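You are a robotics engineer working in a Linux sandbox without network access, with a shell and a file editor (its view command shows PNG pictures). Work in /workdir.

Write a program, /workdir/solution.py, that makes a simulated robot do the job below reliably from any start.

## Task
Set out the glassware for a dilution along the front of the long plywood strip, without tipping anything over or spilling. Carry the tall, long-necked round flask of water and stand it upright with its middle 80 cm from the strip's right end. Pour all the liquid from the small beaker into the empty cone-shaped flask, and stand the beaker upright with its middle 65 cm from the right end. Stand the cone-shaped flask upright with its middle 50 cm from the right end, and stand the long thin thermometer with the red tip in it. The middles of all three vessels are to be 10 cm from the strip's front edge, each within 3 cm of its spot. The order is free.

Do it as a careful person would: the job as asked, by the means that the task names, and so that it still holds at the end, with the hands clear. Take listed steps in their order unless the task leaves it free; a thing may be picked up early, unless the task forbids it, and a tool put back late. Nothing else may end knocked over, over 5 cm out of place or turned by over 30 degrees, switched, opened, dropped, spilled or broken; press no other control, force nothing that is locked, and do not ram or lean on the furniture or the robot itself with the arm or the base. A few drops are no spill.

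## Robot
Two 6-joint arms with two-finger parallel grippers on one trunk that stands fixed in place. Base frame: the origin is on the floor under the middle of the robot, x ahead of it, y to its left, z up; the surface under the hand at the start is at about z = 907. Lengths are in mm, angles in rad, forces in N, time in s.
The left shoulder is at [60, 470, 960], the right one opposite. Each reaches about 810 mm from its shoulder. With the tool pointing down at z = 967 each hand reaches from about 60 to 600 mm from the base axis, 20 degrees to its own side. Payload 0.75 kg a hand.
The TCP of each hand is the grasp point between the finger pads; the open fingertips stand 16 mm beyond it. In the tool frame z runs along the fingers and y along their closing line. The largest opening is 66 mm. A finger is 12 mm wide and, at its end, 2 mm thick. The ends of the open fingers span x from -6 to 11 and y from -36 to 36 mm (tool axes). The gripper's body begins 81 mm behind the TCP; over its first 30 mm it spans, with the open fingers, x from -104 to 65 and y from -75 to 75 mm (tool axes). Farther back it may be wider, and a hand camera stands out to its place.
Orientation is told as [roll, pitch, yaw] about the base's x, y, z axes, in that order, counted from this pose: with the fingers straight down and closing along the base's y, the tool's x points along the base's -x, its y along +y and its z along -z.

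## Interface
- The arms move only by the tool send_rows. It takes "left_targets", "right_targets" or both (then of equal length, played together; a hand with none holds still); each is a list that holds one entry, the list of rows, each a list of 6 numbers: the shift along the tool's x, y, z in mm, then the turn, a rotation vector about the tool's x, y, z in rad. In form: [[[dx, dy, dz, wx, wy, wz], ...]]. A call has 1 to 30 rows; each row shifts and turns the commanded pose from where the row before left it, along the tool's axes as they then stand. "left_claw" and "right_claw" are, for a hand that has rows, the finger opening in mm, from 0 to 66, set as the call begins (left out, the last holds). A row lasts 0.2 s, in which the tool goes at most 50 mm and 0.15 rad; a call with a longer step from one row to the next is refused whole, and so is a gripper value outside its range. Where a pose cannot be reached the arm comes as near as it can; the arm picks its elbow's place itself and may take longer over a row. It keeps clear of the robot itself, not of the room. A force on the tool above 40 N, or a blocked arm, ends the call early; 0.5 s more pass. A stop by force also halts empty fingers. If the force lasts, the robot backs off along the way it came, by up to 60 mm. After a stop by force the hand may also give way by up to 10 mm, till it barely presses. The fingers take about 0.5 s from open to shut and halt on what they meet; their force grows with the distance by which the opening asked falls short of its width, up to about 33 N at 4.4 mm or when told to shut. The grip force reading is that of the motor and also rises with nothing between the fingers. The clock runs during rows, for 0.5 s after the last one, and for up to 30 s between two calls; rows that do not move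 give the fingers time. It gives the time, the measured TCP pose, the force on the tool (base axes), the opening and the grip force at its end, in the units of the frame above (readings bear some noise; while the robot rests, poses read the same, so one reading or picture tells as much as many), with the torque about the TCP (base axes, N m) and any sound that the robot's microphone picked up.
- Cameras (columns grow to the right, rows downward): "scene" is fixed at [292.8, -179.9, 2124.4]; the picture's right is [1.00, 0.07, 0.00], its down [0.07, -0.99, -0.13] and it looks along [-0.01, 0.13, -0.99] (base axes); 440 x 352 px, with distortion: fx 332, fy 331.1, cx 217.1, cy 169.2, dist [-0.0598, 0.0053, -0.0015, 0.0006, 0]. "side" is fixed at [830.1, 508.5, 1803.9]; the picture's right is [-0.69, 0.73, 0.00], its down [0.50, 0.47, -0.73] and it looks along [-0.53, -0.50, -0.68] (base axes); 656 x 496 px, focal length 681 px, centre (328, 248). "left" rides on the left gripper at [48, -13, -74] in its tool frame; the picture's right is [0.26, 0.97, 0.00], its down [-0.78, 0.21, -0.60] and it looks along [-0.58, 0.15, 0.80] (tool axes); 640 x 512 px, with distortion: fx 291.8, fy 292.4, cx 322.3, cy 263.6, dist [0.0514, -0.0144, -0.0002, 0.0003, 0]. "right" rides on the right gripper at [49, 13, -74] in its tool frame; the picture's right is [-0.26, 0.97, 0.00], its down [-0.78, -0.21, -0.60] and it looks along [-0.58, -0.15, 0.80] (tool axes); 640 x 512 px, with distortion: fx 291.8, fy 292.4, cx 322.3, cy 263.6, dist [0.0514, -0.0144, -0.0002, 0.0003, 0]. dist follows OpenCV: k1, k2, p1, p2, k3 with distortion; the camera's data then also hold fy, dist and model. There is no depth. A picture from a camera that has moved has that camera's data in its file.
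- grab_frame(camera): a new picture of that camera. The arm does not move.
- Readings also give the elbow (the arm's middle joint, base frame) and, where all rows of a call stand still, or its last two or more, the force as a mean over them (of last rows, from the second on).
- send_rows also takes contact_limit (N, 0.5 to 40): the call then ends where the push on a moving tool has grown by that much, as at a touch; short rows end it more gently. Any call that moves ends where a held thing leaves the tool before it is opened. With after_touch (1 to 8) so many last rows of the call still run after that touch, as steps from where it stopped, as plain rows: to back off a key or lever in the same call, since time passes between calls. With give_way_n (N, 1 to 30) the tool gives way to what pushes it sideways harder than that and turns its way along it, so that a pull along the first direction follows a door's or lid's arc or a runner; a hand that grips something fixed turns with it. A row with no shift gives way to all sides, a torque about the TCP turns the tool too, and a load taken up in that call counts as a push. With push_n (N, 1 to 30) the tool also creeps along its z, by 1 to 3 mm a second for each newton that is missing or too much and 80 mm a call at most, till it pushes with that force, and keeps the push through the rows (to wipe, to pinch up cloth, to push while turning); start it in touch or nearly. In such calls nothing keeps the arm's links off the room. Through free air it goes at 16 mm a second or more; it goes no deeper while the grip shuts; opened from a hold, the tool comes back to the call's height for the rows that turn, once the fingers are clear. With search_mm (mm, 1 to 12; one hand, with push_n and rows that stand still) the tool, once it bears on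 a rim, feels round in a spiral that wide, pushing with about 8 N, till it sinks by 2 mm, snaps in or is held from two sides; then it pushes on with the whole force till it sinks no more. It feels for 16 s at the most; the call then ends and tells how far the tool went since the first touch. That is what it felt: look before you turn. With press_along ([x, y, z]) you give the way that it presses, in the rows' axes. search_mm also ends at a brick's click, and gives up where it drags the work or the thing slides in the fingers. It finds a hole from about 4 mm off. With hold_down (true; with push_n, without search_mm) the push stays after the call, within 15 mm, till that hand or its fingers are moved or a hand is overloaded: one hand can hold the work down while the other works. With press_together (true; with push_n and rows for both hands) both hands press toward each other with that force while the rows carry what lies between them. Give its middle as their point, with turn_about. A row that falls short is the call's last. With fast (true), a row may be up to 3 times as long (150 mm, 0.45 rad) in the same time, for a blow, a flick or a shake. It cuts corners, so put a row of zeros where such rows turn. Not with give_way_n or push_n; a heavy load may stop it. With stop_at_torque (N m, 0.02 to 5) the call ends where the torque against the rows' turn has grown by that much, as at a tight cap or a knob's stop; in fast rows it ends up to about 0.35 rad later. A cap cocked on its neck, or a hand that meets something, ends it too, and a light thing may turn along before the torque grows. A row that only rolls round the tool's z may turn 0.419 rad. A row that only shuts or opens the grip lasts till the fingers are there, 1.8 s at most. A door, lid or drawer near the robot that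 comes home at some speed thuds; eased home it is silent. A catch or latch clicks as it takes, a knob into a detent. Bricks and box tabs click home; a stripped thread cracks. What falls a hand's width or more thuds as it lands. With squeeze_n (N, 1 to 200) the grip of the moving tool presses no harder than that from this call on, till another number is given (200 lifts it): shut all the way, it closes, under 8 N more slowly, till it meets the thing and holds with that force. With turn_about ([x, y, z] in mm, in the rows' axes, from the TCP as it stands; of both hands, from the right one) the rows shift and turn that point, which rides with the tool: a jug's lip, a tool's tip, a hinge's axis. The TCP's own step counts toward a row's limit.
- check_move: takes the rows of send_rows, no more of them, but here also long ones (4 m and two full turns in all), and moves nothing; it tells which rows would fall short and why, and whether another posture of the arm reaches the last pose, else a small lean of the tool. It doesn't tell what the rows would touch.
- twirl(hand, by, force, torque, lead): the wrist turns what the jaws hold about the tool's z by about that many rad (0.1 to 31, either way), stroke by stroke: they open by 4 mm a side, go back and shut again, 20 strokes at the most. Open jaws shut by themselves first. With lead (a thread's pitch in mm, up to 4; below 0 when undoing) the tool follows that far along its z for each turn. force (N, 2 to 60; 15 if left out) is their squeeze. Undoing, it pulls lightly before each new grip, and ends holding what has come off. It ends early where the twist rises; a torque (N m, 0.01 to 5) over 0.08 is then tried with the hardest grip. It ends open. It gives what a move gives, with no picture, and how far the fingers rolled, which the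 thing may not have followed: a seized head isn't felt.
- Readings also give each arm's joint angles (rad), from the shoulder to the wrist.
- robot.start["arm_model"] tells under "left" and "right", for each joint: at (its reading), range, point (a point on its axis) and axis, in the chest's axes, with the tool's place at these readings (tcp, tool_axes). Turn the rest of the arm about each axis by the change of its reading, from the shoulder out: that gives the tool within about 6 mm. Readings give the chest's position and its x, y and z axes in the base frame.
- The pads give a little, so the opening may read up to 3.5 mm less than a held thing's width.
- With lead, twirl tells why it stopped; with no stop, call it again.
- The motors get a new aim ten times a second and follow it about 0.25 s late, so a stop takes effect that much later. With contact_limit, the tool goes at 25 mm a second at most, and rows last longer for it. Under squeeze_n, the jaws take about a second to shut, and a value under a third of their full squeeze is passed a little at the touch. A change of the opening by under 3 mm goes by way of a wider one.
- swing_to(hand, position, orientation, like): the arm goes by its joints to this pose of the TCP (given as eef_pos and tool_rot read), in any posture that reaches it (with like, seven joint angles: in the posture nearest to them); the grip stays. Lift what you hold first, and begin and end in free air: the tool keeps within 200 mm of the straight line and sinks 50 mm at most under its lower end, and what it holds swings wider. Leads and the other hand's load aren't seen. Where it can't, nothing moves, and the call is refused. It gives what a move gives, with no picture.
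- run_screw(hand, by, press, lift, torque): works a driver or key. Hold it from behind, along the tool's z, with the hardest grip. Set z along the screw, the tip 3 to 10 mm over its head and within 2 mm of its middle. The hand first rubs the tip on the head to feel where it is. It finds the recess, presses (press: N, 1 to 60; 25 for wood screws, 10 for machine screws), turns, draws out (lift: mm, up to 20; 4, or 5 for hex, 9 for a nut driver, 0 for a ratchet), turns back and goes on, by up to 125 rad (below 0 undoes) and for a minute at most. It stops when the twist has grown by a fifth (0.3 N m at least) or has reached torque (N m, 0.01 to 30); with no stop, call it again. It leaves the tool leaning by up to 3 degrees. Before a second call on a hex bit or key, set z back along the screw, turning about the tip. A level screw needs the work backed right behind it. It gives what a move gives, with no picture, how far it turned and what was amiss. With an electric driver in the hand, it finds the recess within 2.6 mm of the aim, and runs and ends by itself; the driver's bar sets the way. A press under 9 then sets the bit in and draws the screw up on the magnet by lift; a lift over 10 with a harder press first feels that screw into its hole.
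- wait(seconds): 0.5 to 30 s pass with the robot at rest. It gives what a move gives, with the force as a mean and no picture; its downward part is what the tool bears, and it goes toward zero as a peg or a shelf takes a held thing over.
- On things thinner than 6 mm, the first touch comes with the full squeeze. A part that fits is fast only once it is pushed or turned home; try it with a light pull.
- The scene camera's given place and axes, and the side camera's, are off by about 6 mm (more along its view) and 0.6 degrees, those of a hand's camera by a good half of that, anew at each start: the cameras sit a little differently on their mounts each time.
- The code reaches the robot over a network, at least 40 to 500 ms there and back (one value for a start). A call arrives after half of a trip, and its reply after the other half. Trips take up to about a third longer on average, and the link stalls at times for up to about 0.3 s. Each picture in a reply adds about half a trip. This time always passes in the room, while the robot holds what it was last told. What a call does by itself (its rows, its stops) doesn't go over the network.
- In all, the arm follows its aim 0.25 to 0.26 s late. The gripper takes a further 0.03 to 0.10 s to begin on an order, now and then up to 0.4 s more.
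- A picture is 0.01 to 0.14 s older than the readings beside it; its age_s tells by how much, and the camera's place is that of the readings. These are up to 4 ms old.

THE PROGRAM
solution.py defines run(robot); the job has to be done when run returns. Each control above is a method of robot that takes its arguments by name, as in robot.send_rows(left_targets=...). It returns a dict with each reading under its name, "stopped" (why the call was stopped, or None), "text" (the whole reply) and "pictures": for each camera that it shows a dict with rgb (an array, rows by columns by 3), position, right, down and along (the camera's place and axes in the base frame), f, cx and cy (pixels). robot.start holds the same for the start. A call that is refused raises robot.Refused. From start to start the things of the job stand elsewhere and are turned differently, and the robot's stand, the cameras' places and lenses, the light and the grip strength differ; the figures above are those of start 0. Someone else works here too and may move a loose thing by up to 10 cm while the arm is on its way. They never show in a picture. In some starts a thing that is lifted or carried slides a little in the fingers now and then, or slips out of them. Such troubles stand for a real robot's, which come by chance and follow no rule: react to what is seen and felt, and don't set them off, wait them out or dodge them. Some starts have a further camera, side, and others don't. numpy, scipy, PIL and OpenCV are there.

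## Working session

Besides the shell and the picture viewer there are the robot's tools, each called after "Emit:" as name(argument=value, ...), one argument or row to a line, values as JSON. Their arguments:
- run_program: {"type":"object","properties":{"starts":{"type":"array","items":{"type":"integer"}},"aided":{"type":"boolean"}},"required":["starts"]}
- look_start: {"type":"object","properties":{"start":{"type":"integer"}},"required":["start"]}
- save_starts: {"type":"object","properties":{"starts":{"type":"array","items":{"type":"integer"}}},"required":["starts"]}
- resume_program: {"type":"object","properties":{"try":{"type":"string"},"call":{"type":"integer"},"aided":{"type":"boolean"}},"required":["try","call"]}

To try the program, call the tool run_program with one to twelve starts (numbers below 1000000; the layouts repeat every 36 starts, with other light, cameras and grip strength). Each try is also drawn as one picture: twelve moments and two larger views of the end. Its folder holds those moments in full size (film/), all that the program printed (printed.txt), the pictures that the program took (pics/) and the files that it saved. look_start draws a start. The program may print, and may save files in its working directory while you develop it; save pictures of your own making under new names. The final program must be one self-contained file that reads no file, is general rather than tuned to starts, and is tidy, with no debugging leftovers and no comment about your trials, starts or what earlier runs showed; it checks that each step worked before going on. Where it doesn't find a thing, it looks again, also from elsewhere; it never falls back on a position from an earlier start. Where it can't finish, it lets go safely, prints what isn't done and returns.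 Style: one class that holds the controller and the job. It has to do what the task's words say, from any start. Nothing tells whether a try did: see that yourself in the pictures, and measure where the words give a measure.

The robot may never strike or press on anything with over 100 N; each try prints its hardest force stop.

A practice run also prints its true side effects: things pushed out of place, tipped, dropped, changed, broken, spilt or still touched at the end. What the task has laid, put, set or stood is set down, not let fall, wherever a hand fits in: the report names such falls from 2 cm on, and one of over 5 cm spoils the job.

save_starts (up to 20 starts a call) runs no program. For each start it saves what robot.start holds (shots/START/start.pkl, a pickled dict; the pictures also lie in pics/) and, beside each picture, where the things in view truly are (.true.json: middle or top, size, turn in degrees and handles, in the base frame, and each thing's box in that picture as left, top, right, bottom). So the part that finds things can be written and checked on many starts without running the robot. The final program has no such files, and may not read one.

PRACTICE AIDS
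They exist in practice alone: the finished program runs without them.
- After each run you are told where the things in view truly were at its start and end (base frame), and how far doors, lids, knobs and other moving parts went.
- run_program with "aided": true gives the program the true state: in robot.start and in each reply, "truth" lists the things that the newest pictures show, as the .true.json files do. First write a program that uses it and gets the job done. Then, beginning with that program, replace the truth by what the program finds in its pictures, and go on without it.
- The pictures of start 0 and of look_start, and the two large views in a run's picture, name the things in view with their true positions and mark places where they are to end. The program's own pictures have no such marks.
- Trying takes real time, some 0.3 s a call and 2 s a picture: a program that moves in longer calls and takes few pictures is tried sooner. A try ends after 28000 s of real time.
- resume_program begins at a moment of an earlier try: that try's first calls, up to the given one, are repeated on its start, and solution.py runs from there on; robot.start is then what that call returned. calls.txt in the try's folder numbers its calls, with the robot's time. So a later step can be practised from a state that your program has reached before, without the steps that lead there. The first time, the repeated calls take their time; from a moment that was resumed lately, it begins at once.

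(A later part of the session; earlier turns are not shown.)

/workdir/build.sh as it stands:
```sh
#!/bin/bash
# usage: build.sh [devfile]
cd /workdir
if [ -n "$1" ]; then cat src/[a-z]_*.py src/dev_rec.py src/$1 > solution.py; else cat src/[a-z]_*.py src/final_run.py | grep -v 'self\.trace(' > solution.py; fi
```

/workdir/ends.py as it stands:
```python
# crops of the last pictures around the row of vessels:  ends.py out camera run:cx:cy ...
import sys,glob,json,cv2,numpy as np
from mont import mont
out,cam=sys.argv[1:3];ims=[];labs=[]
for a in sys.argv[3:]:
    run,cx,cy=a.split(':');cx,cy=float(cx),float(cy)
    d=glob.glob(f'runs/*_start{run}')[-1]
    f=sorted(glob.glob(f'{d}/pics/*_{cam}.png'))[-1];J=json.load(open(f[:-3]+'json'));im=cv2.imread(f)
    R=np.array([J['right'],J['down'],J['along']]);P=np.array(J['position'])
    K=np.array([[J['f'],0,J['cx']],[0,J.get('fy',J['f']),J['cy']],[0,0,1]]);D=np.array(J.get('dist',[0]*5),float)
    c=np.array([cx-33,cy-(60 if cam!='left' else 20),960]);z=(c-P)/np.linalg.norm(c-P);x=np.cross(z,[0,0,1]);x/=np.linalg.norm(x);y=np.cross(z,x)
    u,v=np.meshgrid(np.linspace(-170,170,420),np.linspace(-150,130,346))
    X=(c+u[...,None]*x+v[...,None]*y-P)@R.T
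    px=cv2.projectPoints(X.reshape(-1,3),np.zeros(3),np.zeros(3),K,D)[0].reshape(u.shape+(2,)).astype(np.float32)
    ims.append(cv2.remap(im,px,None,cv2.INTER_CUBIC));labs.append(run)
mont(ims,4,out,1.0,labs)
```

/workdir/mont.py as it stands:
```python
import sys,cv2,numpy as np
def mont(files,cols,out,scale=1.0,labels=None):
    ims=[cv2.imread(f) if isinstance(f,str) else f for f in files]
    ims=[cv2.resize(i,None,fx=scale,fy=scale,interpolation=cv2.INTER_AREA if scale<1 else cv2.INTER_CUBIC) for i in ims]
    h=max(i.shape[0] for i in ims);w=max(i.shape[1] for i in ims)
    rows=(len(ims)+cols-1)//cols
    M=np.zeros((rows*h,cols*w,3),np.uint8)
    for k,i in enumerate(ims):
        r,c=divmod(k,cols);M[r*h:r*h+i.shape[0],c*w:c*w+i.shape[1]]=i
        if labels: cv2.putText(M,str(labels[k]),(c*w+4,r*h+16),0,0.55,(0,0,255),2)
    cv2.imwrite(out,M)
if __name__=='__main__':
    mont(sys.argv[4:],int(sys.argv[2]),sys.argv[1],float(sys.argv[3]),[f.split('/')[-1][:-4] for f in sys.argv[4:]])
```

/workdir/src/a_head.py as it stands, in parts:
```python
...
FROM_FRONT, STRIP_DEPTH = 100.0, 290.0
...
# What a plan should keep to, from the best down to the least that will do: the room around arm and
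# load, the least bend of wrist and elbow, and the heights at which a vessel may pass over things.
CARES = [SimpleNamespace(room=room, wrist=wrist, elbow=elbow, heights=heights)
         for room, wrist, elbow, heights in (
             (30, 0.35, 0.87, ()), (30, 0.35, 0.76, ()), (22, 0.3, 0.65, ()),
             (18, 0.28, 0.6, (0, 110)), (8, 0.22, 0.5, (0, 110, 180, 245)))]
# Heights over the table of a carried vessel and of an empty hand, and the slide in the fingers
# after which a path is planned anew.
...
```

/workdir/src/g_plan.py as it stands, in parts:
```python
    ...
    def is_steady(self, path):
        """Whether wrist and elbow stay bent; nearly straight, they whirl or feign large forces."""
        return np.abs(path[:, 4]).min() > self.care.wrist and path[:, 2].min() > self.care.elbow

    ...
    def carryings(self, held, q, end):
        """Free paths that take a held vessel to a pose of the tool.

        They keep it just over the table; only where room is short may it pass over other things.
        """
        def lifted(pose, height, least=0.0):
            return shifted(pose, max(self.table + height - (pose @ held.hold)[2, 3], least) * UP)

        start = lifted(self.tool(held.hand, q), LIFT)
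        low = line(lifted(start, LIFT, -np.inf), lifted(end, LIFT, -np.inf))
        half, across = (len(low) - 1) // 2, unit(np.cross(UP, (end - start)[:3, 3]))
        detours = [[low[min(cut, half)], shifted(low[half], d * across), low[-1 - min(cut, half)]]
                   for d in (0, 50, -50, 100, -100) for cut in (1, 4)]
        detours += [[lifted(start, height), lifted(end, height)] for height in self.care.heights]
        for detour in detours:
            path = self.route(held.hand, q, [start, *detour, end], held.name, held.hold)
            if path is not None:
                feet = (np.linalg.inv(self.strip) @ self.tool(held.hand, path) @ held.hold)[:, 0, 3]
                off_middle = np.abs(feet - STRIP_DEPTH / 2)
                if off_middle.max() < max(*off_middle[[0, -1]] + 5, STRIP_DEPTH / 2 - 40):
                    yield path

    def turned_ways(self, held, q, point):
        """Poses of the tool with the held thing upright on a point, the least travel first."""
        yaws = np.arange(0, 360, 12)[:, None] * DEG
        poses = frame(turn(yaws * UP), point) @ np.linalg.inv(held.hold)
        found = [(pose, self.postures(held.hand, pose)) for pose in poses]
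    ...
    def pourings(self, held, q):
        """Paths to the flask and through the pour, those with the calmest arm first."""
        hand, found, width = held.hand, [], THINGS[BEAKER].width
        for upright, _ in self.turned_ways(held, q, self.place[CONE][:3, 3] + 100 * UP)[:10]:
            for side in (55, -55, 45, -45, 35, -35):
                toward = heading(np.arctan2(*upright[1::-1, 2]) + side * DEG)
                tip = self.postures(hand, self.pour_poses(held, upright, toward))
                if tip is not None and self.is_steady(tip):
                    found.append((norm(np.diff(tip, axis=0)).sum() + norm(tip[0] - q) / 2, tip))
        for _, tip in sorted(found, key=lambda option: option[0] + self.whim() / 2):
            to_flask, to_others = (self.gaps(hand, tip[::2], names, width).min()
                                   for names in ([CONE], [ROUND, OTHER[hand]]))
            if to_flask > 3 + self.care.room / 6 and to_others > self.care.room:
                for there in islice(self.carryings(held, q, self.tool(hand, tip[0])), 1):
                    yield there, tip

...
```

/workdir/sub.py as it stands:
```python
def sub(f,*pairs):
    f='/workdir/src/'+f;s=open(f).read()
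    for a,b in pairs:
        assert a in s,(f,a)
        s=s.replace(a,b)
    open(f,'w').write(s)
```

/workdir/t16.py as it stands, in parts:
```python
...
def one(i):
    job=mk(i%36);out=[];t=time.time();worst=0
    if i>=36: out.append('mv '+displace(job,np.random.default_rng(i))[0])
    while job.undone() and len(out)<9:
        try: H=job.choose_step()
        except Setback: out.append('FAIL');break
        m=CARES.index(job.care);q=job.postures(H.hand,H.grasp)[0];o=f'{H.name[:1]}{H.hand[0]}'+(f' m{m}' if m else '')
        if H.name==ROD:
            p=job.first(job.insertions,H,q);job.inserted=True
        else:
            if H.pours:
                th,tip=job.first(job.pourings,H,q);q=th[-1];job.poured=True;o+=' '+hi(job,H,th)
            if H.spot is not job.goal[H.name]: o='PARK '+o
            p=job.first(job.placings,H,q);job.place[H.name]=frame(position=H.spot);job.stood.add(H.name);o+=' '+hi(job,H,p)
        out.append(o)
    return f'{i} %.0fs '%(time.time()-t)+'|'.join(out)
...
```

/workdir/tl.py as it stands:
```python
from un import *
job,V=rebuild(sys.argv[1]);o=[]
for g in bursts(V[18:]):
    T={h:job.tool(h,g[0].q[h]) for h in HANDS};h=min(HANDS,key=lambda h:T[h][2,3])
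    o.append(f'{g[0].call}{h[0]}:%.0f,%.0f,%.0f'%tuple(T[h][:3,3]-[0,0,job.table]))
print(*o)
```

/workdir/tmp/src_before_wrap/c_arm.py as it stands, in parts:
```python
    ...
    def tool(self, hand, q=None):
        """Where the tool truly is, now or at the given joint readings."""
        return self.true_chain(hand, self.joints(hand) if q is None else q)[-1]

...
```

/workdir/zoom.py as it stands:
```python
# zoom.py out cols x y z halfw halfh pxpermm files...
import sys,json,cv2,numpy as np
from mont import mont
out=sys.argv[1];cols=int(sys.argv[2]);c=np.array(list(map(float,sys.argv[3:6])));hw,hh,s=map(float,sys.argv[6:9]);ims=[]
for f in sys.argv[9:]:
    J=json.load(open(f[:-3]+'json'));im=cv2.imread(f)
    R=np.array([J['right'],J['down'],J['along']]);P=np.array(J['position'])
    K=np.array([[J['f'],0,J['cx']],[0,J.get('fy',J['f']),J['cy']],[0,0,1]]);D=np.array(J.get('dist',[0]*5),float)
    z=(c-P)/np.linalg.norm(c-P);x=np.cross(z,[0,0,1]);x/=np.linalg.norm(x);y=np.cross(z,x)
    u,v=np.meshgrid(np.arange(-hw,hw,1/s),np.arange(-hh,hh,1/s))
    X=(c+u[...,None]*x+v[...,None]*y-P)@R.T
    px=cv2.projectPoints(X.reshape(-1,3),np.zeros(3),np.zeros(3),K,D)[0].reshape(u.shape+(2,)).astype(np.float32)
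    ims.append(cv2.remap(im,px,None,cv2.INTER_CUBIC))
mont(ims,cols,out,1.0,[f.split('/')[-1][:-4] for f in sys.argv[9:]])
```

Emit:
run_program(
  starts=[30001,31007,32012,33018,34025,35033,36002,37011,38019,39028,40034,41039],
  aided=false,
)

```text
start 30001: the program ran to its end; ended at 283 s after 226 calls; force stops 0; side effects: none; picture: runs/026_start30001/film.png
truly, at the start (base frame, mm): small beaker middle [467.0, 59.0, 944.0], turned -173.0 degrees; conical flask middle [329.0, -67.0, 979.0], turned -104.0 degrees; plywood front strip top [371.0, 65.0, 907.0], turned -90.0 degrees; measuring flask middle [447.0, 425.0, 1012.0], turned 34.0 degrees; lab thermometer middle [465.0, -247.0, 912.0], turned -170.0 degrees; white data connector middle [514.0, -468.0, 910.0], turned -85.0 degrees; paper label middle [651.0, 455.0, 921.0], turned -90.0 degrees
truly, at the end (base frame, mm): small beaker middle [336.0, 71.0, 944.0], turned 136.0 degrees; conical flask middle [338.0, -77.0, 979.0], turned -113.0 degrees; plywood front strip top [371.0, 65.0, 907.0], turned -90.0 degrees; measuring flask middle [336.0, 226.0, 1012.0], turned 3.0 degrees; lab thermometer middle [341.0, -87.0, 1061.0], turned -69.0 degrees; white data connector middle [514.0, -468.0, 910.0], turned -85.0 degrees; paper label middle [651.0, 455.0, 921.0], turned -90.0 degrees
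truly, parts that move: hotplate power switch turns from -12 (shut) to 12 (open) degrees: 12 at the start, 12 to 12 on the way, 12 at the end; stir knob turns from 0 (shut) to 270 (open) degrees: 0 at the start, 0 to 0 on the way, 0 at the end; heat knob turns from 0 (shut) to 270 (open) degrees: 0 at the start, 0 to 0 on the way, 0 at the end; clamp jaw turns from -3 (shut) to 25 (open) degrees: -0.8 at the start, -0.8 to -0.8 on the way, -0.8 at the end
The glassware is set out.

start 31007: the program ran to its end; ended at 337 s after 278 calls; force stops 0; side effects: none; picture: runs/026_start31007/film.png
truly, at the start (base frame, mm): small beaker middle [453.0, 83.0, 944.0], turned -153.0 degrees; conical flask middle [434.0, -99.0, 979.0], turned -153.0 degrees; plywood front strip top [421.0, 65.0, 907.0], turned -90.0 degrees; measuring flask middle [342.0, 318.0, 1012.0], turned 19.0 degrees; lab thermometer middle [452.0, -356.0, 912.0], turned 63.0 degrees; white data connector middle [564.0, -468.0, 910.0], turned -85.0 degrees
truly, at the end (base frame, mm): small beaker middle [389.0, 76.0, 944.0], turned -144.0 degrees; conical flask middle [387.0, -75.0, 979.0], turned -150.0 degrees; plywood front strip top [421.0, 65.0, 907.0], turned -90.0 degrees; measuring flask middle [386.0, 227.0, 1012.0], turned 11.0 degrees; lab thermometer middle [376.0, -74.0, 1060.0], turned 180.0 degrees; white data connector middle [564.0, -468.0, 910.0], turned -85.0 degrees
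truly, parts that move: hotplate power switch turns from -12 (shut) to 12 (open) degrees: 12 at the start, 12 to 12 on the way, 12 at the end; stir knob turns from 0 (shut) to 270 (open) degrees: 0 at the start, 0 to 0 on the way, 0 at the end; heat knob turns from 0 (shut) to 270 (open) degrees: 0 at the start, 0 to 0 on the way, 0 at the end; clamp jaw turns from -3 (shut) to 25 (open) degrees: -0.8 at the start, -0.8 to -0.8 on the way, -0.8 at the end
Setback: not where it was: beaker
The glassware is set out.

start 32012: the program ran to its end; ended at 328 s after 236 calls; force stops 0; side effects: none; picture: runs/026_start32012/film.png
truly, at the start (base frame, mm): small beaker middle [485.0, 1.0, 944.0], turned 82.0 degrees; conical flask middle [559.0, -130.0, 979.0], turned 8.0 degrees; plywood front strip top [471.0, 65.0, 907.0], turned -90.0 degrees; measuring flask middle [592.0, 322.0, 1012.0], turned 142.0 degrees; lab thermometer middle [496.0, -347.0, 912.0], turned 68.0 degrees; white data connector middle [614.0, -468.0, 910.0], turned -85.0 degrees
truly, at the end (base frame, mm): small beaker middle [438.0, 75.0, 944.0], turned 76.0 degrees; conical flask middle [439.0, -73.0, 979.0], turned 22.0 degrees; plywood front strip top [471.0, 65.0, 907.0], turned -90.0 degrees; measuring flask middle [437.0, 227.0, 1012.0], turned 122.0 degrees; lab thermometer middle [435.0, -83.0, 1060.0], turned -103.0 degrees; white data connector middle [614.0, -468.0, 910.0], turned -85.0 degrees
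truly, parts that move: hotplate power switch turns from -12 (shut) to 12 (open) degrees: 12 at the start, 12 to 12 on the way, 12 at the end; heat knob turns from 0 (shut) to 270 (open) degrees: 0 at the start, 0 to 0 on the way, 0 at the end; stir knob turns from 0 (shut) to 270 (open) degrees: 0 at the start, 0 to 0 on the way, 0 at the end; clamp jaw turns from -3 (shut) to 25 (open) degrees: -0.8 at the start, -0.8 to -0.8 on the way, -0.8 at the end
The glassware is set out.

start 33018: the program ran to its end; ended at 418 s after 227 calls; force stops 0; side effects: none; picture: runs/026_start33018/film.png
truly, at the start (base frame, mm): small beaker middle [331.0, 68.0, 944.0], turned 165.0 degrees; conical flask middle [429.0, -3.0, 979.0], turned -104.0 degrees; plywood front strip top [371.0, 115.0, 907.0], turned -90.0 degrees; measuring flask middle [446.0, 226.0, 1012.0], turned 163.0 degrees; lab thermometer middle [311.0, -260.0, 912.0], turned 85.0 degrees; white data connector middle [514.0, -418.0, 910.0], turned -85.0 degrees; paper label middle [651.0, 505.0, 921.0], turned -90.0 degrees
truly, at the end (base frame, mm): small beaker middle [343.0, 123.0, 944.0], turned 177.0 degrees; conical flask middle [339.0, -28.0, 979.0], turned -92.0 degrees; plywood front strip top [371.0, 115.0, 907.0], turned -90.0 degrees; measuring flask middle [340.0, 274.0, 1012.0], turned 158.0 degrees; lab thermometer middle [340.0, -38.0, 1061.0], turned -96.0 degrees; white data connector middle [514.0, -418.0, 910.0], turned -85.0 degrees; paper label middle [651.0, 505.0, 921.0], turned -90.0 degrees
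truly, parts that move: hotplate power switch turns from -12 (shut) to 12 (open) degrees: 12 at the start, 12 to 12 on the way, 12 at the end; stir knob turns from 0 (shut) to 270 (open) degrees: 0 at the start, 0 to 0 on the way, 0 at the end; heat knob turns from 0 (shut) to 270 (open) degrees: 0 at the start, 0 to 0 on the way, 0 at the end; clamp jaw turns from -3 (shut) to 25 (open) degrees: -0.8 at the start, -0.8 to -0.8 on the way, -0.8 at the end
Setback: the beaker has slid in the fingers
Setback: the conical flask has slid in the fingers
Setback: the conical flask has slid in the fingers
The glassware is set out.

start 34025: the program ran to its end; ended at 363 s after 265 calls; force stops 0; side effects: none; picture: runs/026_start34025/film.png
truly, at the start (base frame, mm): small beaker middle [420.0, 34.0, 944.0], turned 102.0 degrees; conical flask middle [419.0, -80.0, 979.0], turned -155.0 degrees; plywood front strip top [421.0, 115.0, 907.0], turned -90.0 degrees; measuring flask middle [361.0, 312.0, 1012.0], turned 7.0 degrees; lab thermometer middle [398.0, -295.0, 912.0], turned -62.0 degrees; white data connector middle [564.0, -418.0, 910.0], turned -85.0 degrees
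truly, at the end (base frame, mm): small beaker middle [390.0, 124.0, 944.0], turned 113.0 degrees; conical flask middle [387.0, -23.0, 979.0], turned -154.0 degrees; plywood front strip top [421.0, 115.0, 907.0], turned -90.0 degrees; measuring flask middle [388.0, 278.0, 1012.0], turned -1.0 degrees; lab thermometer middle [377.0, -21.0, 1060.0], turned 174.0 degrees; white data connector middle [564.0, -418.0, 910.0], turned -85.0 degrees
truly, parts that move: hotplate power switch turns from -12 (shut) to 12 (open) degrees: 12 at the start, 12 to 12 on the way, 12 at the end; stir knob turns from 0 (shut) to 270 (open) degrees: 0 at the start, 0 to 0 on the way, 0 at the end; heat knob turns from 0 (shut) to 270 (open) degrees: 0 at the start, 0 to 0 on the way, 0 at the end
The glassware is set out.

start 35033: the program ran to its end; ended at 526 s after 347 calls; force stops 0; side effects: none; picture: runs/026_start35033/film.png
truly, at the start (base frame, mm): small beaker middle [420.0, 34.0, 944.0], turned 102.0 degrees; conical flask middle [419.0, -80.0, 979.0], turned -155.0 degrees; plywood front strip top [421.0, 115.0, 907.0], turned -90.0 degrees; measuring flask middle [361.0, 312.0, 1012.0], turned 7.0 degrees; lab thermometer middle [398.0, -295.0, 912.0], turned -62.0 degrees; white data connector middle [564.0, -418.0, 910.0], turned -85.0 degrees
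truly, at the end (base frame, mm): small beaker middle [392.0, 124.0, 944.0], turned 102.0 degrees; conical flask middle [386.0, -30.0, 979.0], turned -139.0 degrees; plywood front strip top [421.0, 115.0, 907.0], turned -90.0 degrees; measuring flask middle [385.0, 277.0, 1012.0], turned -3.0 degrees; lab thermometer middle [375.0, -29.0, 1060.0], turned 168.0 degrees; white data connector middle [564.0, -418.0, 910.0], turned -85.0 degrees
truly, parts that move: hotplate power switch turns from -12 (shut) to 12 (open) degrees: 12 at the start, 12 to 12 on the way, 12 at the end; stir knob turns from 0 (shut) to 270 (open) degrees: 0 at the start, 0 to 0 on the way, 0 at the end; heat knob turns from 0 (shut) to 270 (open) degrees: 0 at the start, 0 to 0 on the way, 0 at the end
Setback: the conical flask has slid in the fingers
Setback: the beaker has slid in the fingers
Setback: the beaker hangs too low in the fingers to pour from it
Setback: the round flask has slid in the fingers
Setback: the round flask has left the fingers
The glassware is set out.

start 36002: the program ran to its end; ended at 287 s after 225 calls; force stops 0; side effects: none; picture: runs/026_start36002/film.png
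truly, at the start (base frame, mm): small beaker middle [372.0, 42.0, 944.0], turned 38.0 degrees; conical flask middle [422.0, -124.0, 979.0], turned 87.0 degrees; plywood front strip top [371.0, 65.0, 907.0], turned -90.0 degrees; measuring flask middle [309.0, 373.0, 1012.0], turned -155.0 degrees; lab thermometer middle [436.0, -368.0, 912.0], turned -94.0 degrees; white data connector middle [514.0, -468.0, 910.0], turned -85.0 degrees; paper label middle [651.0, 455.0, 921.0], turned -90.0 degrees
truly, at the end (base frame, mm): small beaker middle [342.0, 76.0, 944.0], turned 37.0 degrees; conical flask middle [340.0, -75.0, 979.0], turned 104.0 degrees; plywood front strip top [371.0, 65.0, 907.0], turned -90.0 degrees; measuring flask middle [335.0, 228.0, 1012.0], turned 178.0 degrees; lab thermometer middle [331.0, -71.0, 1061.0], turned 154.0 degrees; white data connector middle [514.0, -468.0, 910.0], turned -85.0 degrees; paper label middle [651.0, 455.0, 921.0], turned -90.0 degrees
truly, parts that move: stir knob turns from 0 (shut) to 270 (open) degrees: 0 at the start, 0 to 0 on the way, 0 at the end; heat knob turns from 0 (shut) to 270 (open) degrees: 0 at the start, 0 to 0 on the way, 0 at the end; hotplate power switch turns from -12 (shut) to 12 (open) degrees: 12 at the start, 12 to 12 on the way, 12 at the end; clamp jaw turns from -3 (shut) to 25 (open) degrees: -0.8 at the start, -0.8 to -0.8 on the way, -0.8 at the end
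The glassware is set out.

start 37011: the program ran to its end; ended at 394 s after 234 calls; force stops 0; side effects: none; picture: runs/026_start37011/film.png
truly, at the start (base frame, mm): small beaker middle [435.0, 62.0, 944.0], turned -15.0 degrees; conical flask middle [505.0, -103.0, 979.0], turned -56.0 degrees; plywood front strip top [421.0, 65.0, 907.0], turned -90.0 degrees; measuring flask middle [534.0, 425.0, 1012.0], turned -2.0 degrees; lab thermometer middle [413.0, -299.0, 912.0], turned 134.0 degrees; white data connector middle [564.0, -468.0, 910.0], turned -85.0 degrees
truly, at the end (base frame, mm): small beaker middle [388.0, 74.0, 944.0], turned -56.0 degrees; conical flask middle [389.0, -71.0, 979.0], turned -50.0 degrees; plywood front strip top [421.0, 65.0, 907.0], turned -90.0 degrees; measuring flask middle [388.0, 227.0, 1012.0], turned -32.0 degrees; lab thermometer middle [380.0, -77.0, 1060.0], turned -147.0 degrees; white data connector middle [564.0, -468.0, 910.0], turned -85.0 degrees
truly, parts that move: hotplate power switch turns from -12 (shut) to 12 (open) degrees: 12 at the start, 12 to 12 on the way, 12 at the end; stir knob turns from 0 (shut) to 270 (open) degrees: 0 at the start, 0 to 0 on the way, 0 at the end; heat knob turns from 0 (shut) to 270 (open) degrees: 0 at the start, 0 to 0 on the way, 0 at the end; vial drawer of the chromatograph slides from 0 (shut) to 110 (open) mm: 0 at the start, 0 to 0 on the way, 0 at the end; chromatograph power switch turns from -12 (shut) to 12 (open) degrees: 12 at the start, 12 to 12 on the way, 12 at the end; clamp jaw turns from -3 (shut) to 25 (open) degrees: -0.8 at the start, -0.8 to -0.8 on the way, -0.8 at the end
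The glassware is set out.

start 38019: the program ran to its end; ended at 327 s after 228 calls; force stops 0; side effects: none; picture: runs/026_start38019/film.png
truly, at the start (base frame, mm): small beaker middle [435.0, 62.0, 944.0], turned -15.0 degrees; conical flask middle [505.0, -103.0, 979.0], turned -56.0 degrees; measuring flask middle [534.0, 425.0, 1012.0], turned -2.0 degrees; lab thermometer middle [413.0, -299.0, 912.0], turned 134.0 degrees; white data connector middle [564.0, -468.0, 910.0], turned -85.0 degrees
truly, at the end (base frame, mm): small beaker middle [388.0, 74.0, 944.0], turned -56.0 degrees; conical flask middle [389.0, -75.0, 979.0], turned -48.0 degrees; plywood front strip top [421.0, 65.0, 907.0], turned -90.0 degrees; measuring flask middle [386.0, 227.0, 1012.0], turned -33.0 degrees; lab thermometer middle [387.0, -85.0, 1061.0], turned -88.0 degrees; white data connector middle [564.0, -468.0, 910.0], turned -85.0 degrees
truly, parts that move: hotplate power switch turns from -12 (shut) to 12 (open) degrees: 12 at the start, 12 to 12 on the way, 12 at the end; stir knob turns from 0 (shut) to 270 (open) degrees: 0 at the start, 0 to 0 on the way, 0 at the end; heat knob turns from 0 (shut) to 270 (open) degrees: 0 at the start, 0 to 0 on the way, 0 at the end; vial drawer of the chromatograph slides from 0 (shut) to 110 (open) mm: 0 at the start, 0 to 0 on the way, 0 at the end; clamp jaw turns from -3 (shut) to 25 (open) degrees: -0.8 at the start, -0.8 to -0.8 on the way, -0.8 at the end; chromatograph power switch turns from -12 (shut) to 12 (open) degrees: 12 at the start, 12 to 12 on the way, 12 at the end
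The glassware is set out.

start 39028: the program ran to its end; ended at 393 s after 308 calls; force stops 0; side effects: none; picture: runs/026_start39028/film.png
truly, at the start (base frame, mm): small beaker middle [394.0, -48.0, 944.0], turned 161.0 degrees; conical flask middle [325.0, -194.0, 979.0], turned 63.0 degrees; plywood front strip top [371.0, 15.0, 907.0], turned -90.0 degrees; measuring flask middle [326.0, 232.0, 1012.0], turned 35.0 degrees; lab thermometer middle [389.0, -419.0, 912.0], turned 105.0 degrees; white data connector middle [514.0, -518.0, 910.0], turned -85.0 degrees; paper label middle [651.0, 405.0, 921.0], turned -90.0 degrees
truly, at the end (base frame, mm): small beaker middle [341.0, 26.0, 944.0], turned 163.0 degrees; conical flask middle [339.0, -120.0, 979.0], turned 65.0 degrees; plywood front strip top [371.0, 15.0, 907.0], turned -90.0 degrees; measuring flask middle [336.0, 178.0, 1012.0], turned 28.0 degrees; lab thermometer middle [349.0, -120.0, 1061.0], turned -14.0 degrees; white data connector middle [514.0, -518.0, 910.0], turned -85.0 degrees; paper label middle [651.0, 405.0, 921.0], turned -90.0 degrees
truly, parts that move: stir knob turns from 0 (shut) to 270 (open) degrees: 0 at the start, 0 to 0 on the way, 0 at the end; heat knob turns from 0 (shut) to 270 (open) degrees: 0 at the start, 0 to 0 on the way, 0 at the end; hotplate power switch turns from -12 (shut) to 12 (open) degrees: 12 at the start, 12 to 12 on the way, 12 at the end
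Setback: a move ended early: stopped in row 9 (right hand): the held thing left the tool; the commanded pose is now the measured one
The glassware is set out.

start 40034: the program ran to its end; ended at 303 s after 229 calls; force stops 0; side effects: none; picture: runs/026_start40034/film.png
truly, at the start (base frame, mm): small beaker middle [372.0, 42.0, 944.0], turned 38.0 degrees; conical flask middle [422.0, -124.0, 979.0], turned 87.0 degrees; plywood front strip top [371.0, 65.0, 907.0], turned -90.0 degrees; measuring flask middle [309.0, 373.0, 1012.0], turned -155.0 degrees; lab thermometer middle [436.0, -368.0, 912.0], turned -94.0 degrees; white data connector middle [514.0, -468.0, 910.0], turned -85.0 degrees; paper label middle [651.0, 455.0, 921.0], turned -90.0 degrees
truly, at the end (base frame, mm): small beaker middle [341.0, 78.0, 944.0], turned 37.0 degrees; conical flask middle [340.0, -70.0, 979.0], turned 105.0 degrees; plywood front strip top [371.0, 65.0, 907.0], turned -90.0 degrees; measuring flask middle [338.0, 230.0, 1012.0], turned -170.0 degrees; lab thermometer middle [344.0, -60.0, 1061.0], turned 66.0 degrees; white data connector middle [514.0, -468.0, 910.0], turned -85.0 degrees; paper label middle [651.0, 455.0, 921.0], turned -90.0 degrees
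truly, parts that move: stir knob turns from 0 (shut) to 270 (open) degrees: 0 at the start, 0 to 0 on the way, 0 at the end; heat knob turns from 0 (shut) to 270 (open) degrees: 0 at the start, 0 to 0 on the way, 0 at the end; hotplate power switch turns from -12 (shut) to 12 (open) degrees: 12 at the start, 12 to 12 on the way, 12 at the end
The glassware is set out.

start 41039: the program ran to its end; ended at 364 s after 225 calls; force stops 0; side effects: none; picture: runs/026_start41039/film.png
truly, at the start (base frame, mm): small beaker middle [406.0, 27.0, 944.0], turned -97.0 degrees; conical flask middle [364.0, -98.0, 979.0], turned 129.0 degrees; plywood front strip top [371.0, 65.0, 907.0], turned -90.0 degrees; measuring flask middle [378.0, 358.0, 1012.0], turned -123.0 degrees; lab thermometer middle [410.0, -330.0, 912.0], turned -107.0 degrees; white data connector middle [514.0, -468.0, 910.0], turned -85.0 degrees; paper label middle [651.0, 455.0, 921.0], turned -90.0 degrees
truly, at the end (base frame, mm): small beaker middle [340.0, 76.0, 944.0], turned -121.0 degrees; conical flask middle [341.0, -73.0, 979.0], turned 138.0 degrees; plywood front strip top [371.0, 65.0, 907.0], turned -90.0 degrees; measuring flask middle [337.0, 226.0, 1012.0], turned -140.0 degrees; lab thermometer middle [343.0, -62.0, 1060.0], turned 83.0 degrees; white data connector middle [514.0, -468.0, 910.0], turned -85.0 degrees; paper label middle [651.0, 455.0, 921.0], turned -90.0 degrees
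truly, parts that move: stir knob turns from 0 (shut) to 270 (open) degrees: 0 at the start, 0 to 0 on the way, 0 at the end; heat knob turns from 0 (shut) to 270 (open) degrees: 0 at the start, 0 to 0 on the way, 0 at the end; hotplate power switch turns from -12 (shut) to 12 (open) degrees: 12 at the start, 12 to 12 on the way, 12 at the end
The glassware is set out.
```

```bash
cd /workdir && export OMP_NUM_THREADS=1 OPENBLAS_NUM_THREADS=1
A="30001:371:65 31007:421:65 32012:471:65 33018:371:115 34025:421:115 35033:421:115 36002:371:65 37011:421:65 38019:421:65 39028:371:15 40034:371:65 41039:371:65"
python ends.py tmp/e_side.png side $A; python ends.py tmp/e_right.png right $A
python tl.py runs/026_start35033 > tmp/tl1.txt & python tl.py runs/026_start39028 > tmp/tl2.txt; wait; cut -d' ' -f36- tmp/tl1.txt; cut -d' ' -f31- tmp/tl2.txt
```

```text
253l:362,314,188 258l:390,278,191 263l:392,271,208 271l:340,396,303 276l:284,284,285 279l:348,408,290 285l:343,313,261 290l:343,313,209 294l:376,295,173 298l:376,297,188 303l:391,275,190 317l:341,396,304 322r:420,-337,261 327r:420,-338,164 330r:420,-338,66 342r:419,-338,16 348l:339,384,335 353l:340,384,335 359r:374,-30,319 369l:342,398,304
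212r:331,-192,140 217r:341,-121,140 232l:332,391,311 237l:301,259,254 242l:299,257,204 246l:330,235,172 250l:329,234,188 255l:341,178,188 270r:332,-390,317 275r:378,-367,260 280r:379,-366,166 283r:379,-366,64 295r:378,-364,16 298r:378,-364,16 300r:378,-364,16 308l:472,358,309 313l:472,358,309 318l:472,357,309 329l:330,392,307
```

View /workdir/tmp/e_side.png

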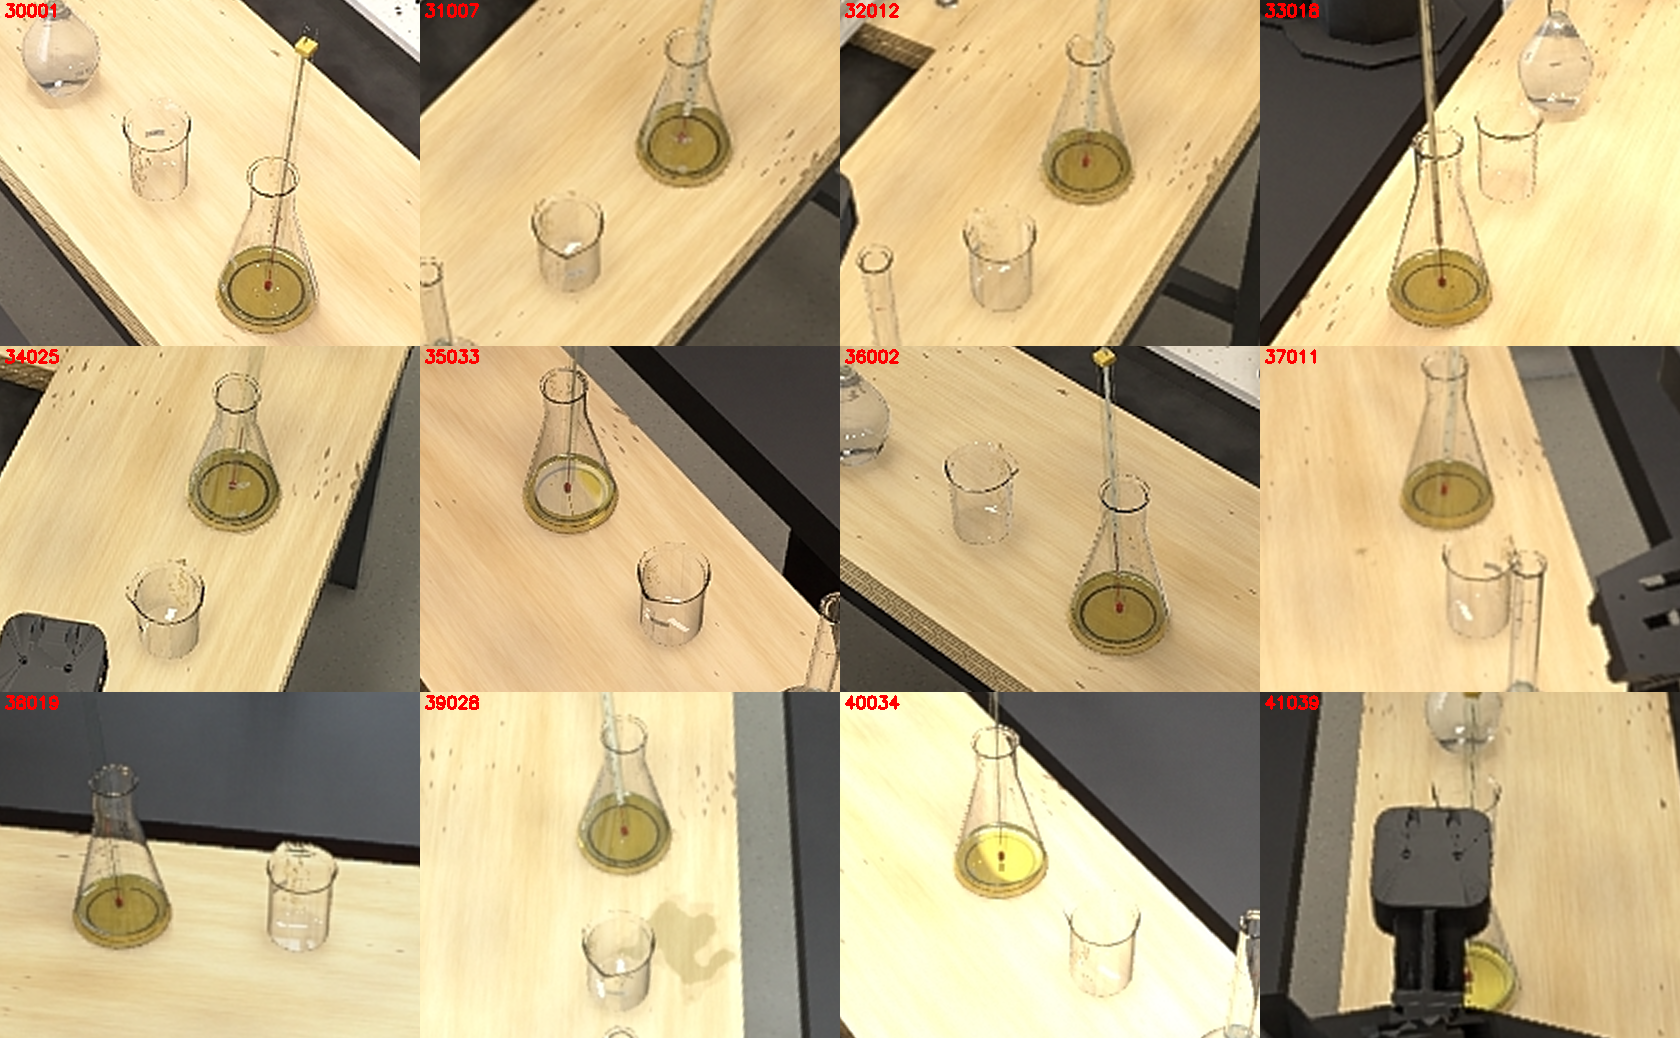

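```bash
cd /workdir && cut -d' ' -f1-31 tmp/tl2.txt; grep -v grab runs/026_start39028/calls.txt | sed -n '20,52p' | cut -d' ' -f1,2 | paste -s -d,; P=runs/026_start35033/pics; ls $P/2[567]*.png | xargs -n1 basename | paste -s; python zoom.py tmp/a1.png 4 390 278 1030 90 150 1.3 $P/256_side.png $P/261_side.png $P/266_side.png $P/264_right.png; python mont.py tmp/a2.png 3 0.6 $P/255_left.png $P/260_left.png $P/265_left.png; python mont.py tmp/a.png 1 1 tmp/a1.png tmp/a2.png
```

```text
41l:367,-22,261 46l:363,-20,158 50l:364,-22,58 53l:397,-45,28 58l:399,-46,47 63l:343,29,47 81l:332,389,310 87r:317,3,259 92r:314,3,158 96r:314,4,60 99r:345,27,27 104r:345,30,47 109r:291,-69,46 120l:330,391,316 125r:236,-249,276 128r:314,-401,301 135r:212,-118,265 140r:212,-121,162 143r:214,-120,62 147r:251,-135,28 151r:252,-135,44 156r:266,-124,128 161r:287,-146,156 172r:268,-123,130 175r:292,-73,44 180r:343,29,43 195l:331,391,312 200r:304,-220,262 205r:303,-217,155 208r:329,-193,121 212r:331,-192,140
48 83.2,49 84.9,54 89.3,59 92.7,60 94.0,61 95.3,62 96.5,63 97.8,64 99.0,65 100.3,66 101.6,67 102.6,68 106.5,69 111.6,74 117.8,79 122.0,82 124.9,85 127.7,88 130.4,89 132.1,94 136.6,99 141.7,100 143.1,101 144.2,102 146.8,103 152.1,108 156.3,111 159.1,116 161.6,117 168.1,122 172.3,125 175.6,128 178.4
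250_right.png	253_scene.png	254_right.png	255_left.png	256_side.png	258_scene.png	259_right.png	260_left.png	261_side.png	263_scene.png	264_right.png	265_left.png	266_side.png	271_scene.png	272_right.png	273_left.png	274_side.png	276_left.png	277_right.png	279_left.png
```

View /workdir/tmp/a.png

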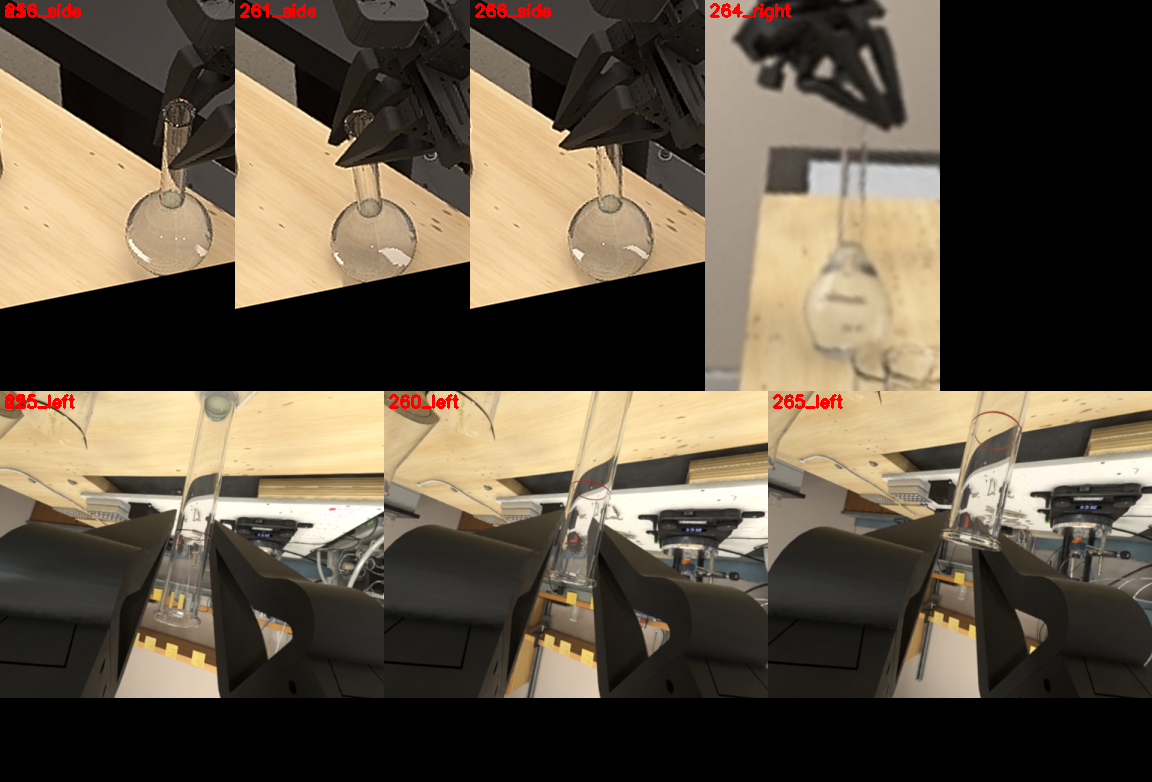

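```bash
cd /workdir && P=runs/026_start39028/pics; python zoom.py tmp/a.png 4 300 -70 930 130 170 1.4 $P/107_side.png $P/112_side.png $P/123_side.png $P/198_side.png
```

```text
(no output)
```

View /workdir/tmp/a.png

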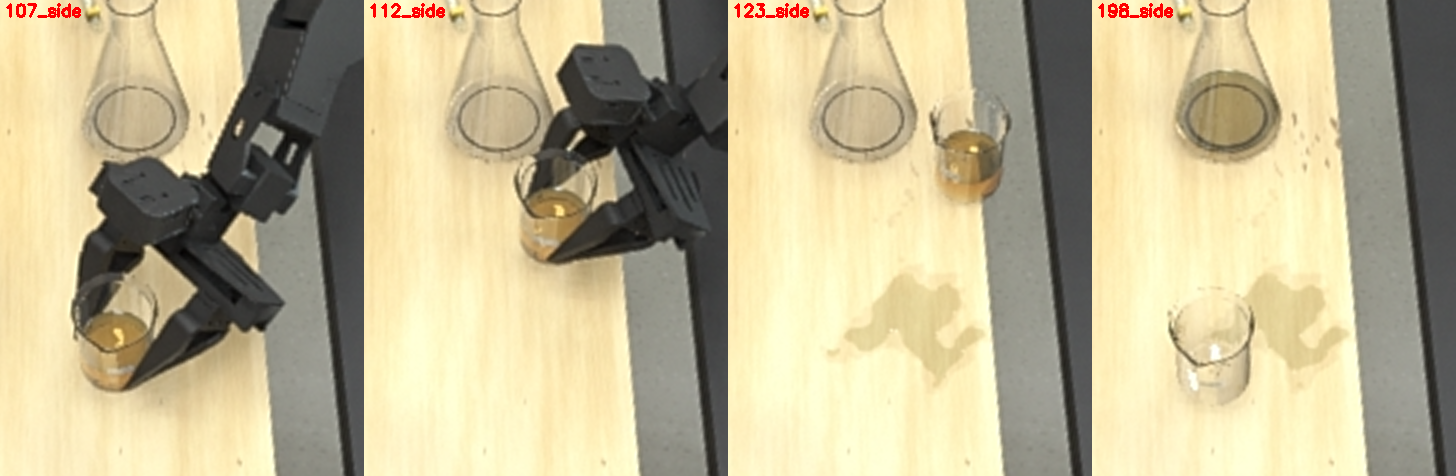

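```bash
cd /workdir && export OMP_NUM_THREADS=1 OPENBLAS_NUM_THREADS=1 && sed -i "s/o+=' '+hi(job,H,th)/o+=' e%.0f'%((job.tool(H.hand,th)@H.hold)[-1,0,3]-job.strip[0,3])/; s/;o+=' '+hi(job,H,p)//" t16.py && timeout 550 python t16.py 0 36 | tr -s ' '
```

```text
0 1s cr|bl e180|rl|tr 1 0s br e155|cr|rl|tr
2 0s br e106|cr|rl|tr 3 0s cr|bl e177|rl|tr
4 1s bl|br e7|cr|rl|tr 5 4s bl m1|cr|bl e163|rl|tr
6 4s br m1 e107|cr|rl|tr 7 1s cr|bl e165|rl|tr m1
8 1s br m1 e163|cr|rl|tr m1 9 5s bl m1|br m1 e41|cr|rl|tr
10 0s br e193|cr|rl|tr 11 1s bl|br e80|cr|rl|tr
12 6s cr m1|br m1 e21|rl|tr 13 0s bl e168|cr|rl|tr
14 0s cr|bl e173|rl|tr m1 15 1s cr|bl e178|rl|tr
16 0s bl e177|cr|rl|tr 17 2s cr|bl e172|rl|tr m1
18 2s cr m1|bl m1 e158|rl|tr 19 1s cr|bl e172|rl|tr
20 0s br e55|cr|rl|tr 21 0s cr|bl e169|rl|tr
22 1s cr|bl e179|rl|tr m1 23 1s br e150|cr|rl|tr
24 0s bl e196|cr|rl|tr m1 25 2s cr|bl e165|rl|tr
26 0s br e79|cr|rl|tr 27 1s cr|bl e174|rl|tr
28 3s cr|bl e162|rl|tr 29 1s cr|bl e176|rl|tr
30 0s bl e182|cr|rl|tr m1 31 3s br m1 e124|cr|rl|tr
32 5s cl|bl e147|rl|tr 33 1s cr|bl e178|rl|tr
34 0s br e178|cr|rl|tr 35 1s cr|bl e170|rl|tr
```

```bash
cd /workdir && export OMP_NUM_THREADS=1 OPENBLAS_NUM_THREADS=1 && python - <<'E'
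from sub import sub
sub('a_head.py',("""# load, the least bend of wrist and elbow, and the heights at which a vessel may pass over things.
CARES = [SimpleNamespace(room=room, wrist=wrist, elbow=elbow, heights=heights)
         for room, wrist, elbow, heights in (
             (30, 0.35, 0.87, ()), (30, 0.35, 0.76, ()), (22, 0.3, 0.65, ()),
             (18, 0.28, 0.6, (0, 110)), (8, 0.22, 0.5, (0, 110, 180, 245)))]
""","""# load, the raised beaker's distance from the strip's edges, the least bend of wrist and elbow, and
# the heights at which a vessel may pass over things.
CARES = [SimpleNamespace(room=room, edge=edge, wrist=wrist, elbow=elbow, heights=heights)
         for room, edge, wrist, elbow, heights in (
             (30, 50, 0.35, 0.87, ()), (30, 50, 0.35, 0.76, ()), (22, 35, 0.3, 0.65, ()),
             (18, 0, 0.28, 0.6, (0, 110)), (8, -100, 0.22, 0.5, (0, 110, 180, 245)))]
"""))
sub('g_plan.py',("""            if path is not None:
                feet = (np.linalg.inv(self.strip) @ self.tool(held.hand, path) @ held.hold)[:, 0, 3]
                off_middle = np.abs(feet - STRIP_DEPTH / 2)
                if off_middle.max() < max(*off_middle[[0, -1]] + 5, STRIP_DEPTH / 2 - 40):
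                    yield path
""","""            if path is not None:
                inside = self.from_edge(held, path)
                if inside.min() > min(*inside[[0, -1]] - 5, 40):
                    yield path

    def from_edge(self, held, q):
        \"\"\"How far a held vessel is from the strip's nearer long edge, at one posture or many.\"\"\"
        foot = (np.linalg.inv(self.strip) @ self.tool(held.hand, q) @ held.hold)[..., 0, 3]
        return np.minimum(foot, STRIP_DEPTH - foot)
"""),("""                if tip is not None and self.is_steady(tip):
""","""                if (tip is not None and self.is_steady(tip)
                        and self.from_edge(held, tip[0]) > self.care.edge):
"""))
E
./build.sh; timeout 550 python t16.py 0 36 | tr -s ' '
```

```text
0 1s cr|bl e180|rl|tr 1 0s br e155|cr|rl|tr
2 0s br e106|cr|rl|tr 3 0s cr|bl e177|rl|tr
4 1s bl|br e68|cr|rl|tr 5 4s bl m1|cr|bl e163|rl|tr
6 4s br m1 e107|cr|rl|tr 7 1s cr|bl e165|rl|tr m1
8 1s br m1 e163|cr|rl|tr m1 9 5s bl m1|br m1 e54|cr|rl|tr
10 0s br e193|cr|rl|tr 11 1s bl|br e80|cr|rl|tr
12 5s cr m1|br m1 e62|rl|tr 13 0s bl e168|cr|rl|tr
14 0s cr|bl e173|rl|tr m1 15 1s cr|bl e178|rl|tr
16 0s bl e177|cr|rl|tr 17 1s cr|bl e172|rl|tr m1
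18 2s cr m1|bl m1 e158|rl|tr 19 1s cr|bl e172|rl|tr
20 0s br e55|cr|rl|tr 21 1s cr|bl e169|rl|tr
22 1s cr|bl e179|rl|tr m1 23 1s br e150|cr|rl|tr
24 0s bl e196|cr|rl|tr m1 25 1s cr|bl e165|rl|tr
26 0s br e79|cr|rl|tr 27 1s cr|bl e174|rl|tr
28 2s cr|bl e162|rl|tr 29 1s cr|bl e176|rl|tr
30 0s bl e182|cr|rl|tr m1 31 3s br m1 e124|cr|rl|tr
32 2s cl|bl e147|rl|tr 33 1s cr|bl e178|rl|tr
34 0s br e178|cr|rl|tr 35 1s cr|bl e170|rl|tr
```

```bash
cd /workdir && export OMP_NUM_THREADS=1 OPENBLAS_NUM_THREADS=1 && timeout 280 python t16.py 36 108 | tr -s ' ' | grep "m[234]\|FAIL\|PARK" | cut -c1-110; timeout 280 python t17.py 0 60; awk 'length>100' solution.py | wc -l; cp solution.py keep_v4.py; python -c "
print([(n,n%36) for n in (54004,54009,54012,54020,57604,57609,57612,57626,57623,57601,57617,57629)])"
```

```text
42 5s mv c|br m1 e180|cr|rl|tr 43 5s mv r|bl m2|cr|bl e163|rl|tr m1
46 0s mv r|br e193|cr|rl|tr 47 11s mv c|cr m2|bl m1|br m1 e54|rl|tr
54 1s mv b|cr|bl e156|rl|tr 55 1s mv t|cr|bl e172|rl|tr m2
66 72s mv t|bl e182|cr m2|rl|tr 67 3s mv t|br m1 e124|cr|rl|tr
80 1s mv t|br m1 e163|cr|rl|tr m1 81 9s mv c|cr m3|bl m1|br m1 e51|rl|tr
90 10s mv r|cr m3|rl m1|bl m1 e142|tr 91 1s mv r|cr|bl e172|rl|tr
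60
56 5s bl m3 e151|cr|rl|tr gg155
0
[(54004, 4), (54009, 9), (54012, 12), (54020, 20), (57604, 4), (57609, 9), (57612, 12), (57626, 26), (57623, 23), (57601, 1), (57617, 17), (57629, 29)]
```

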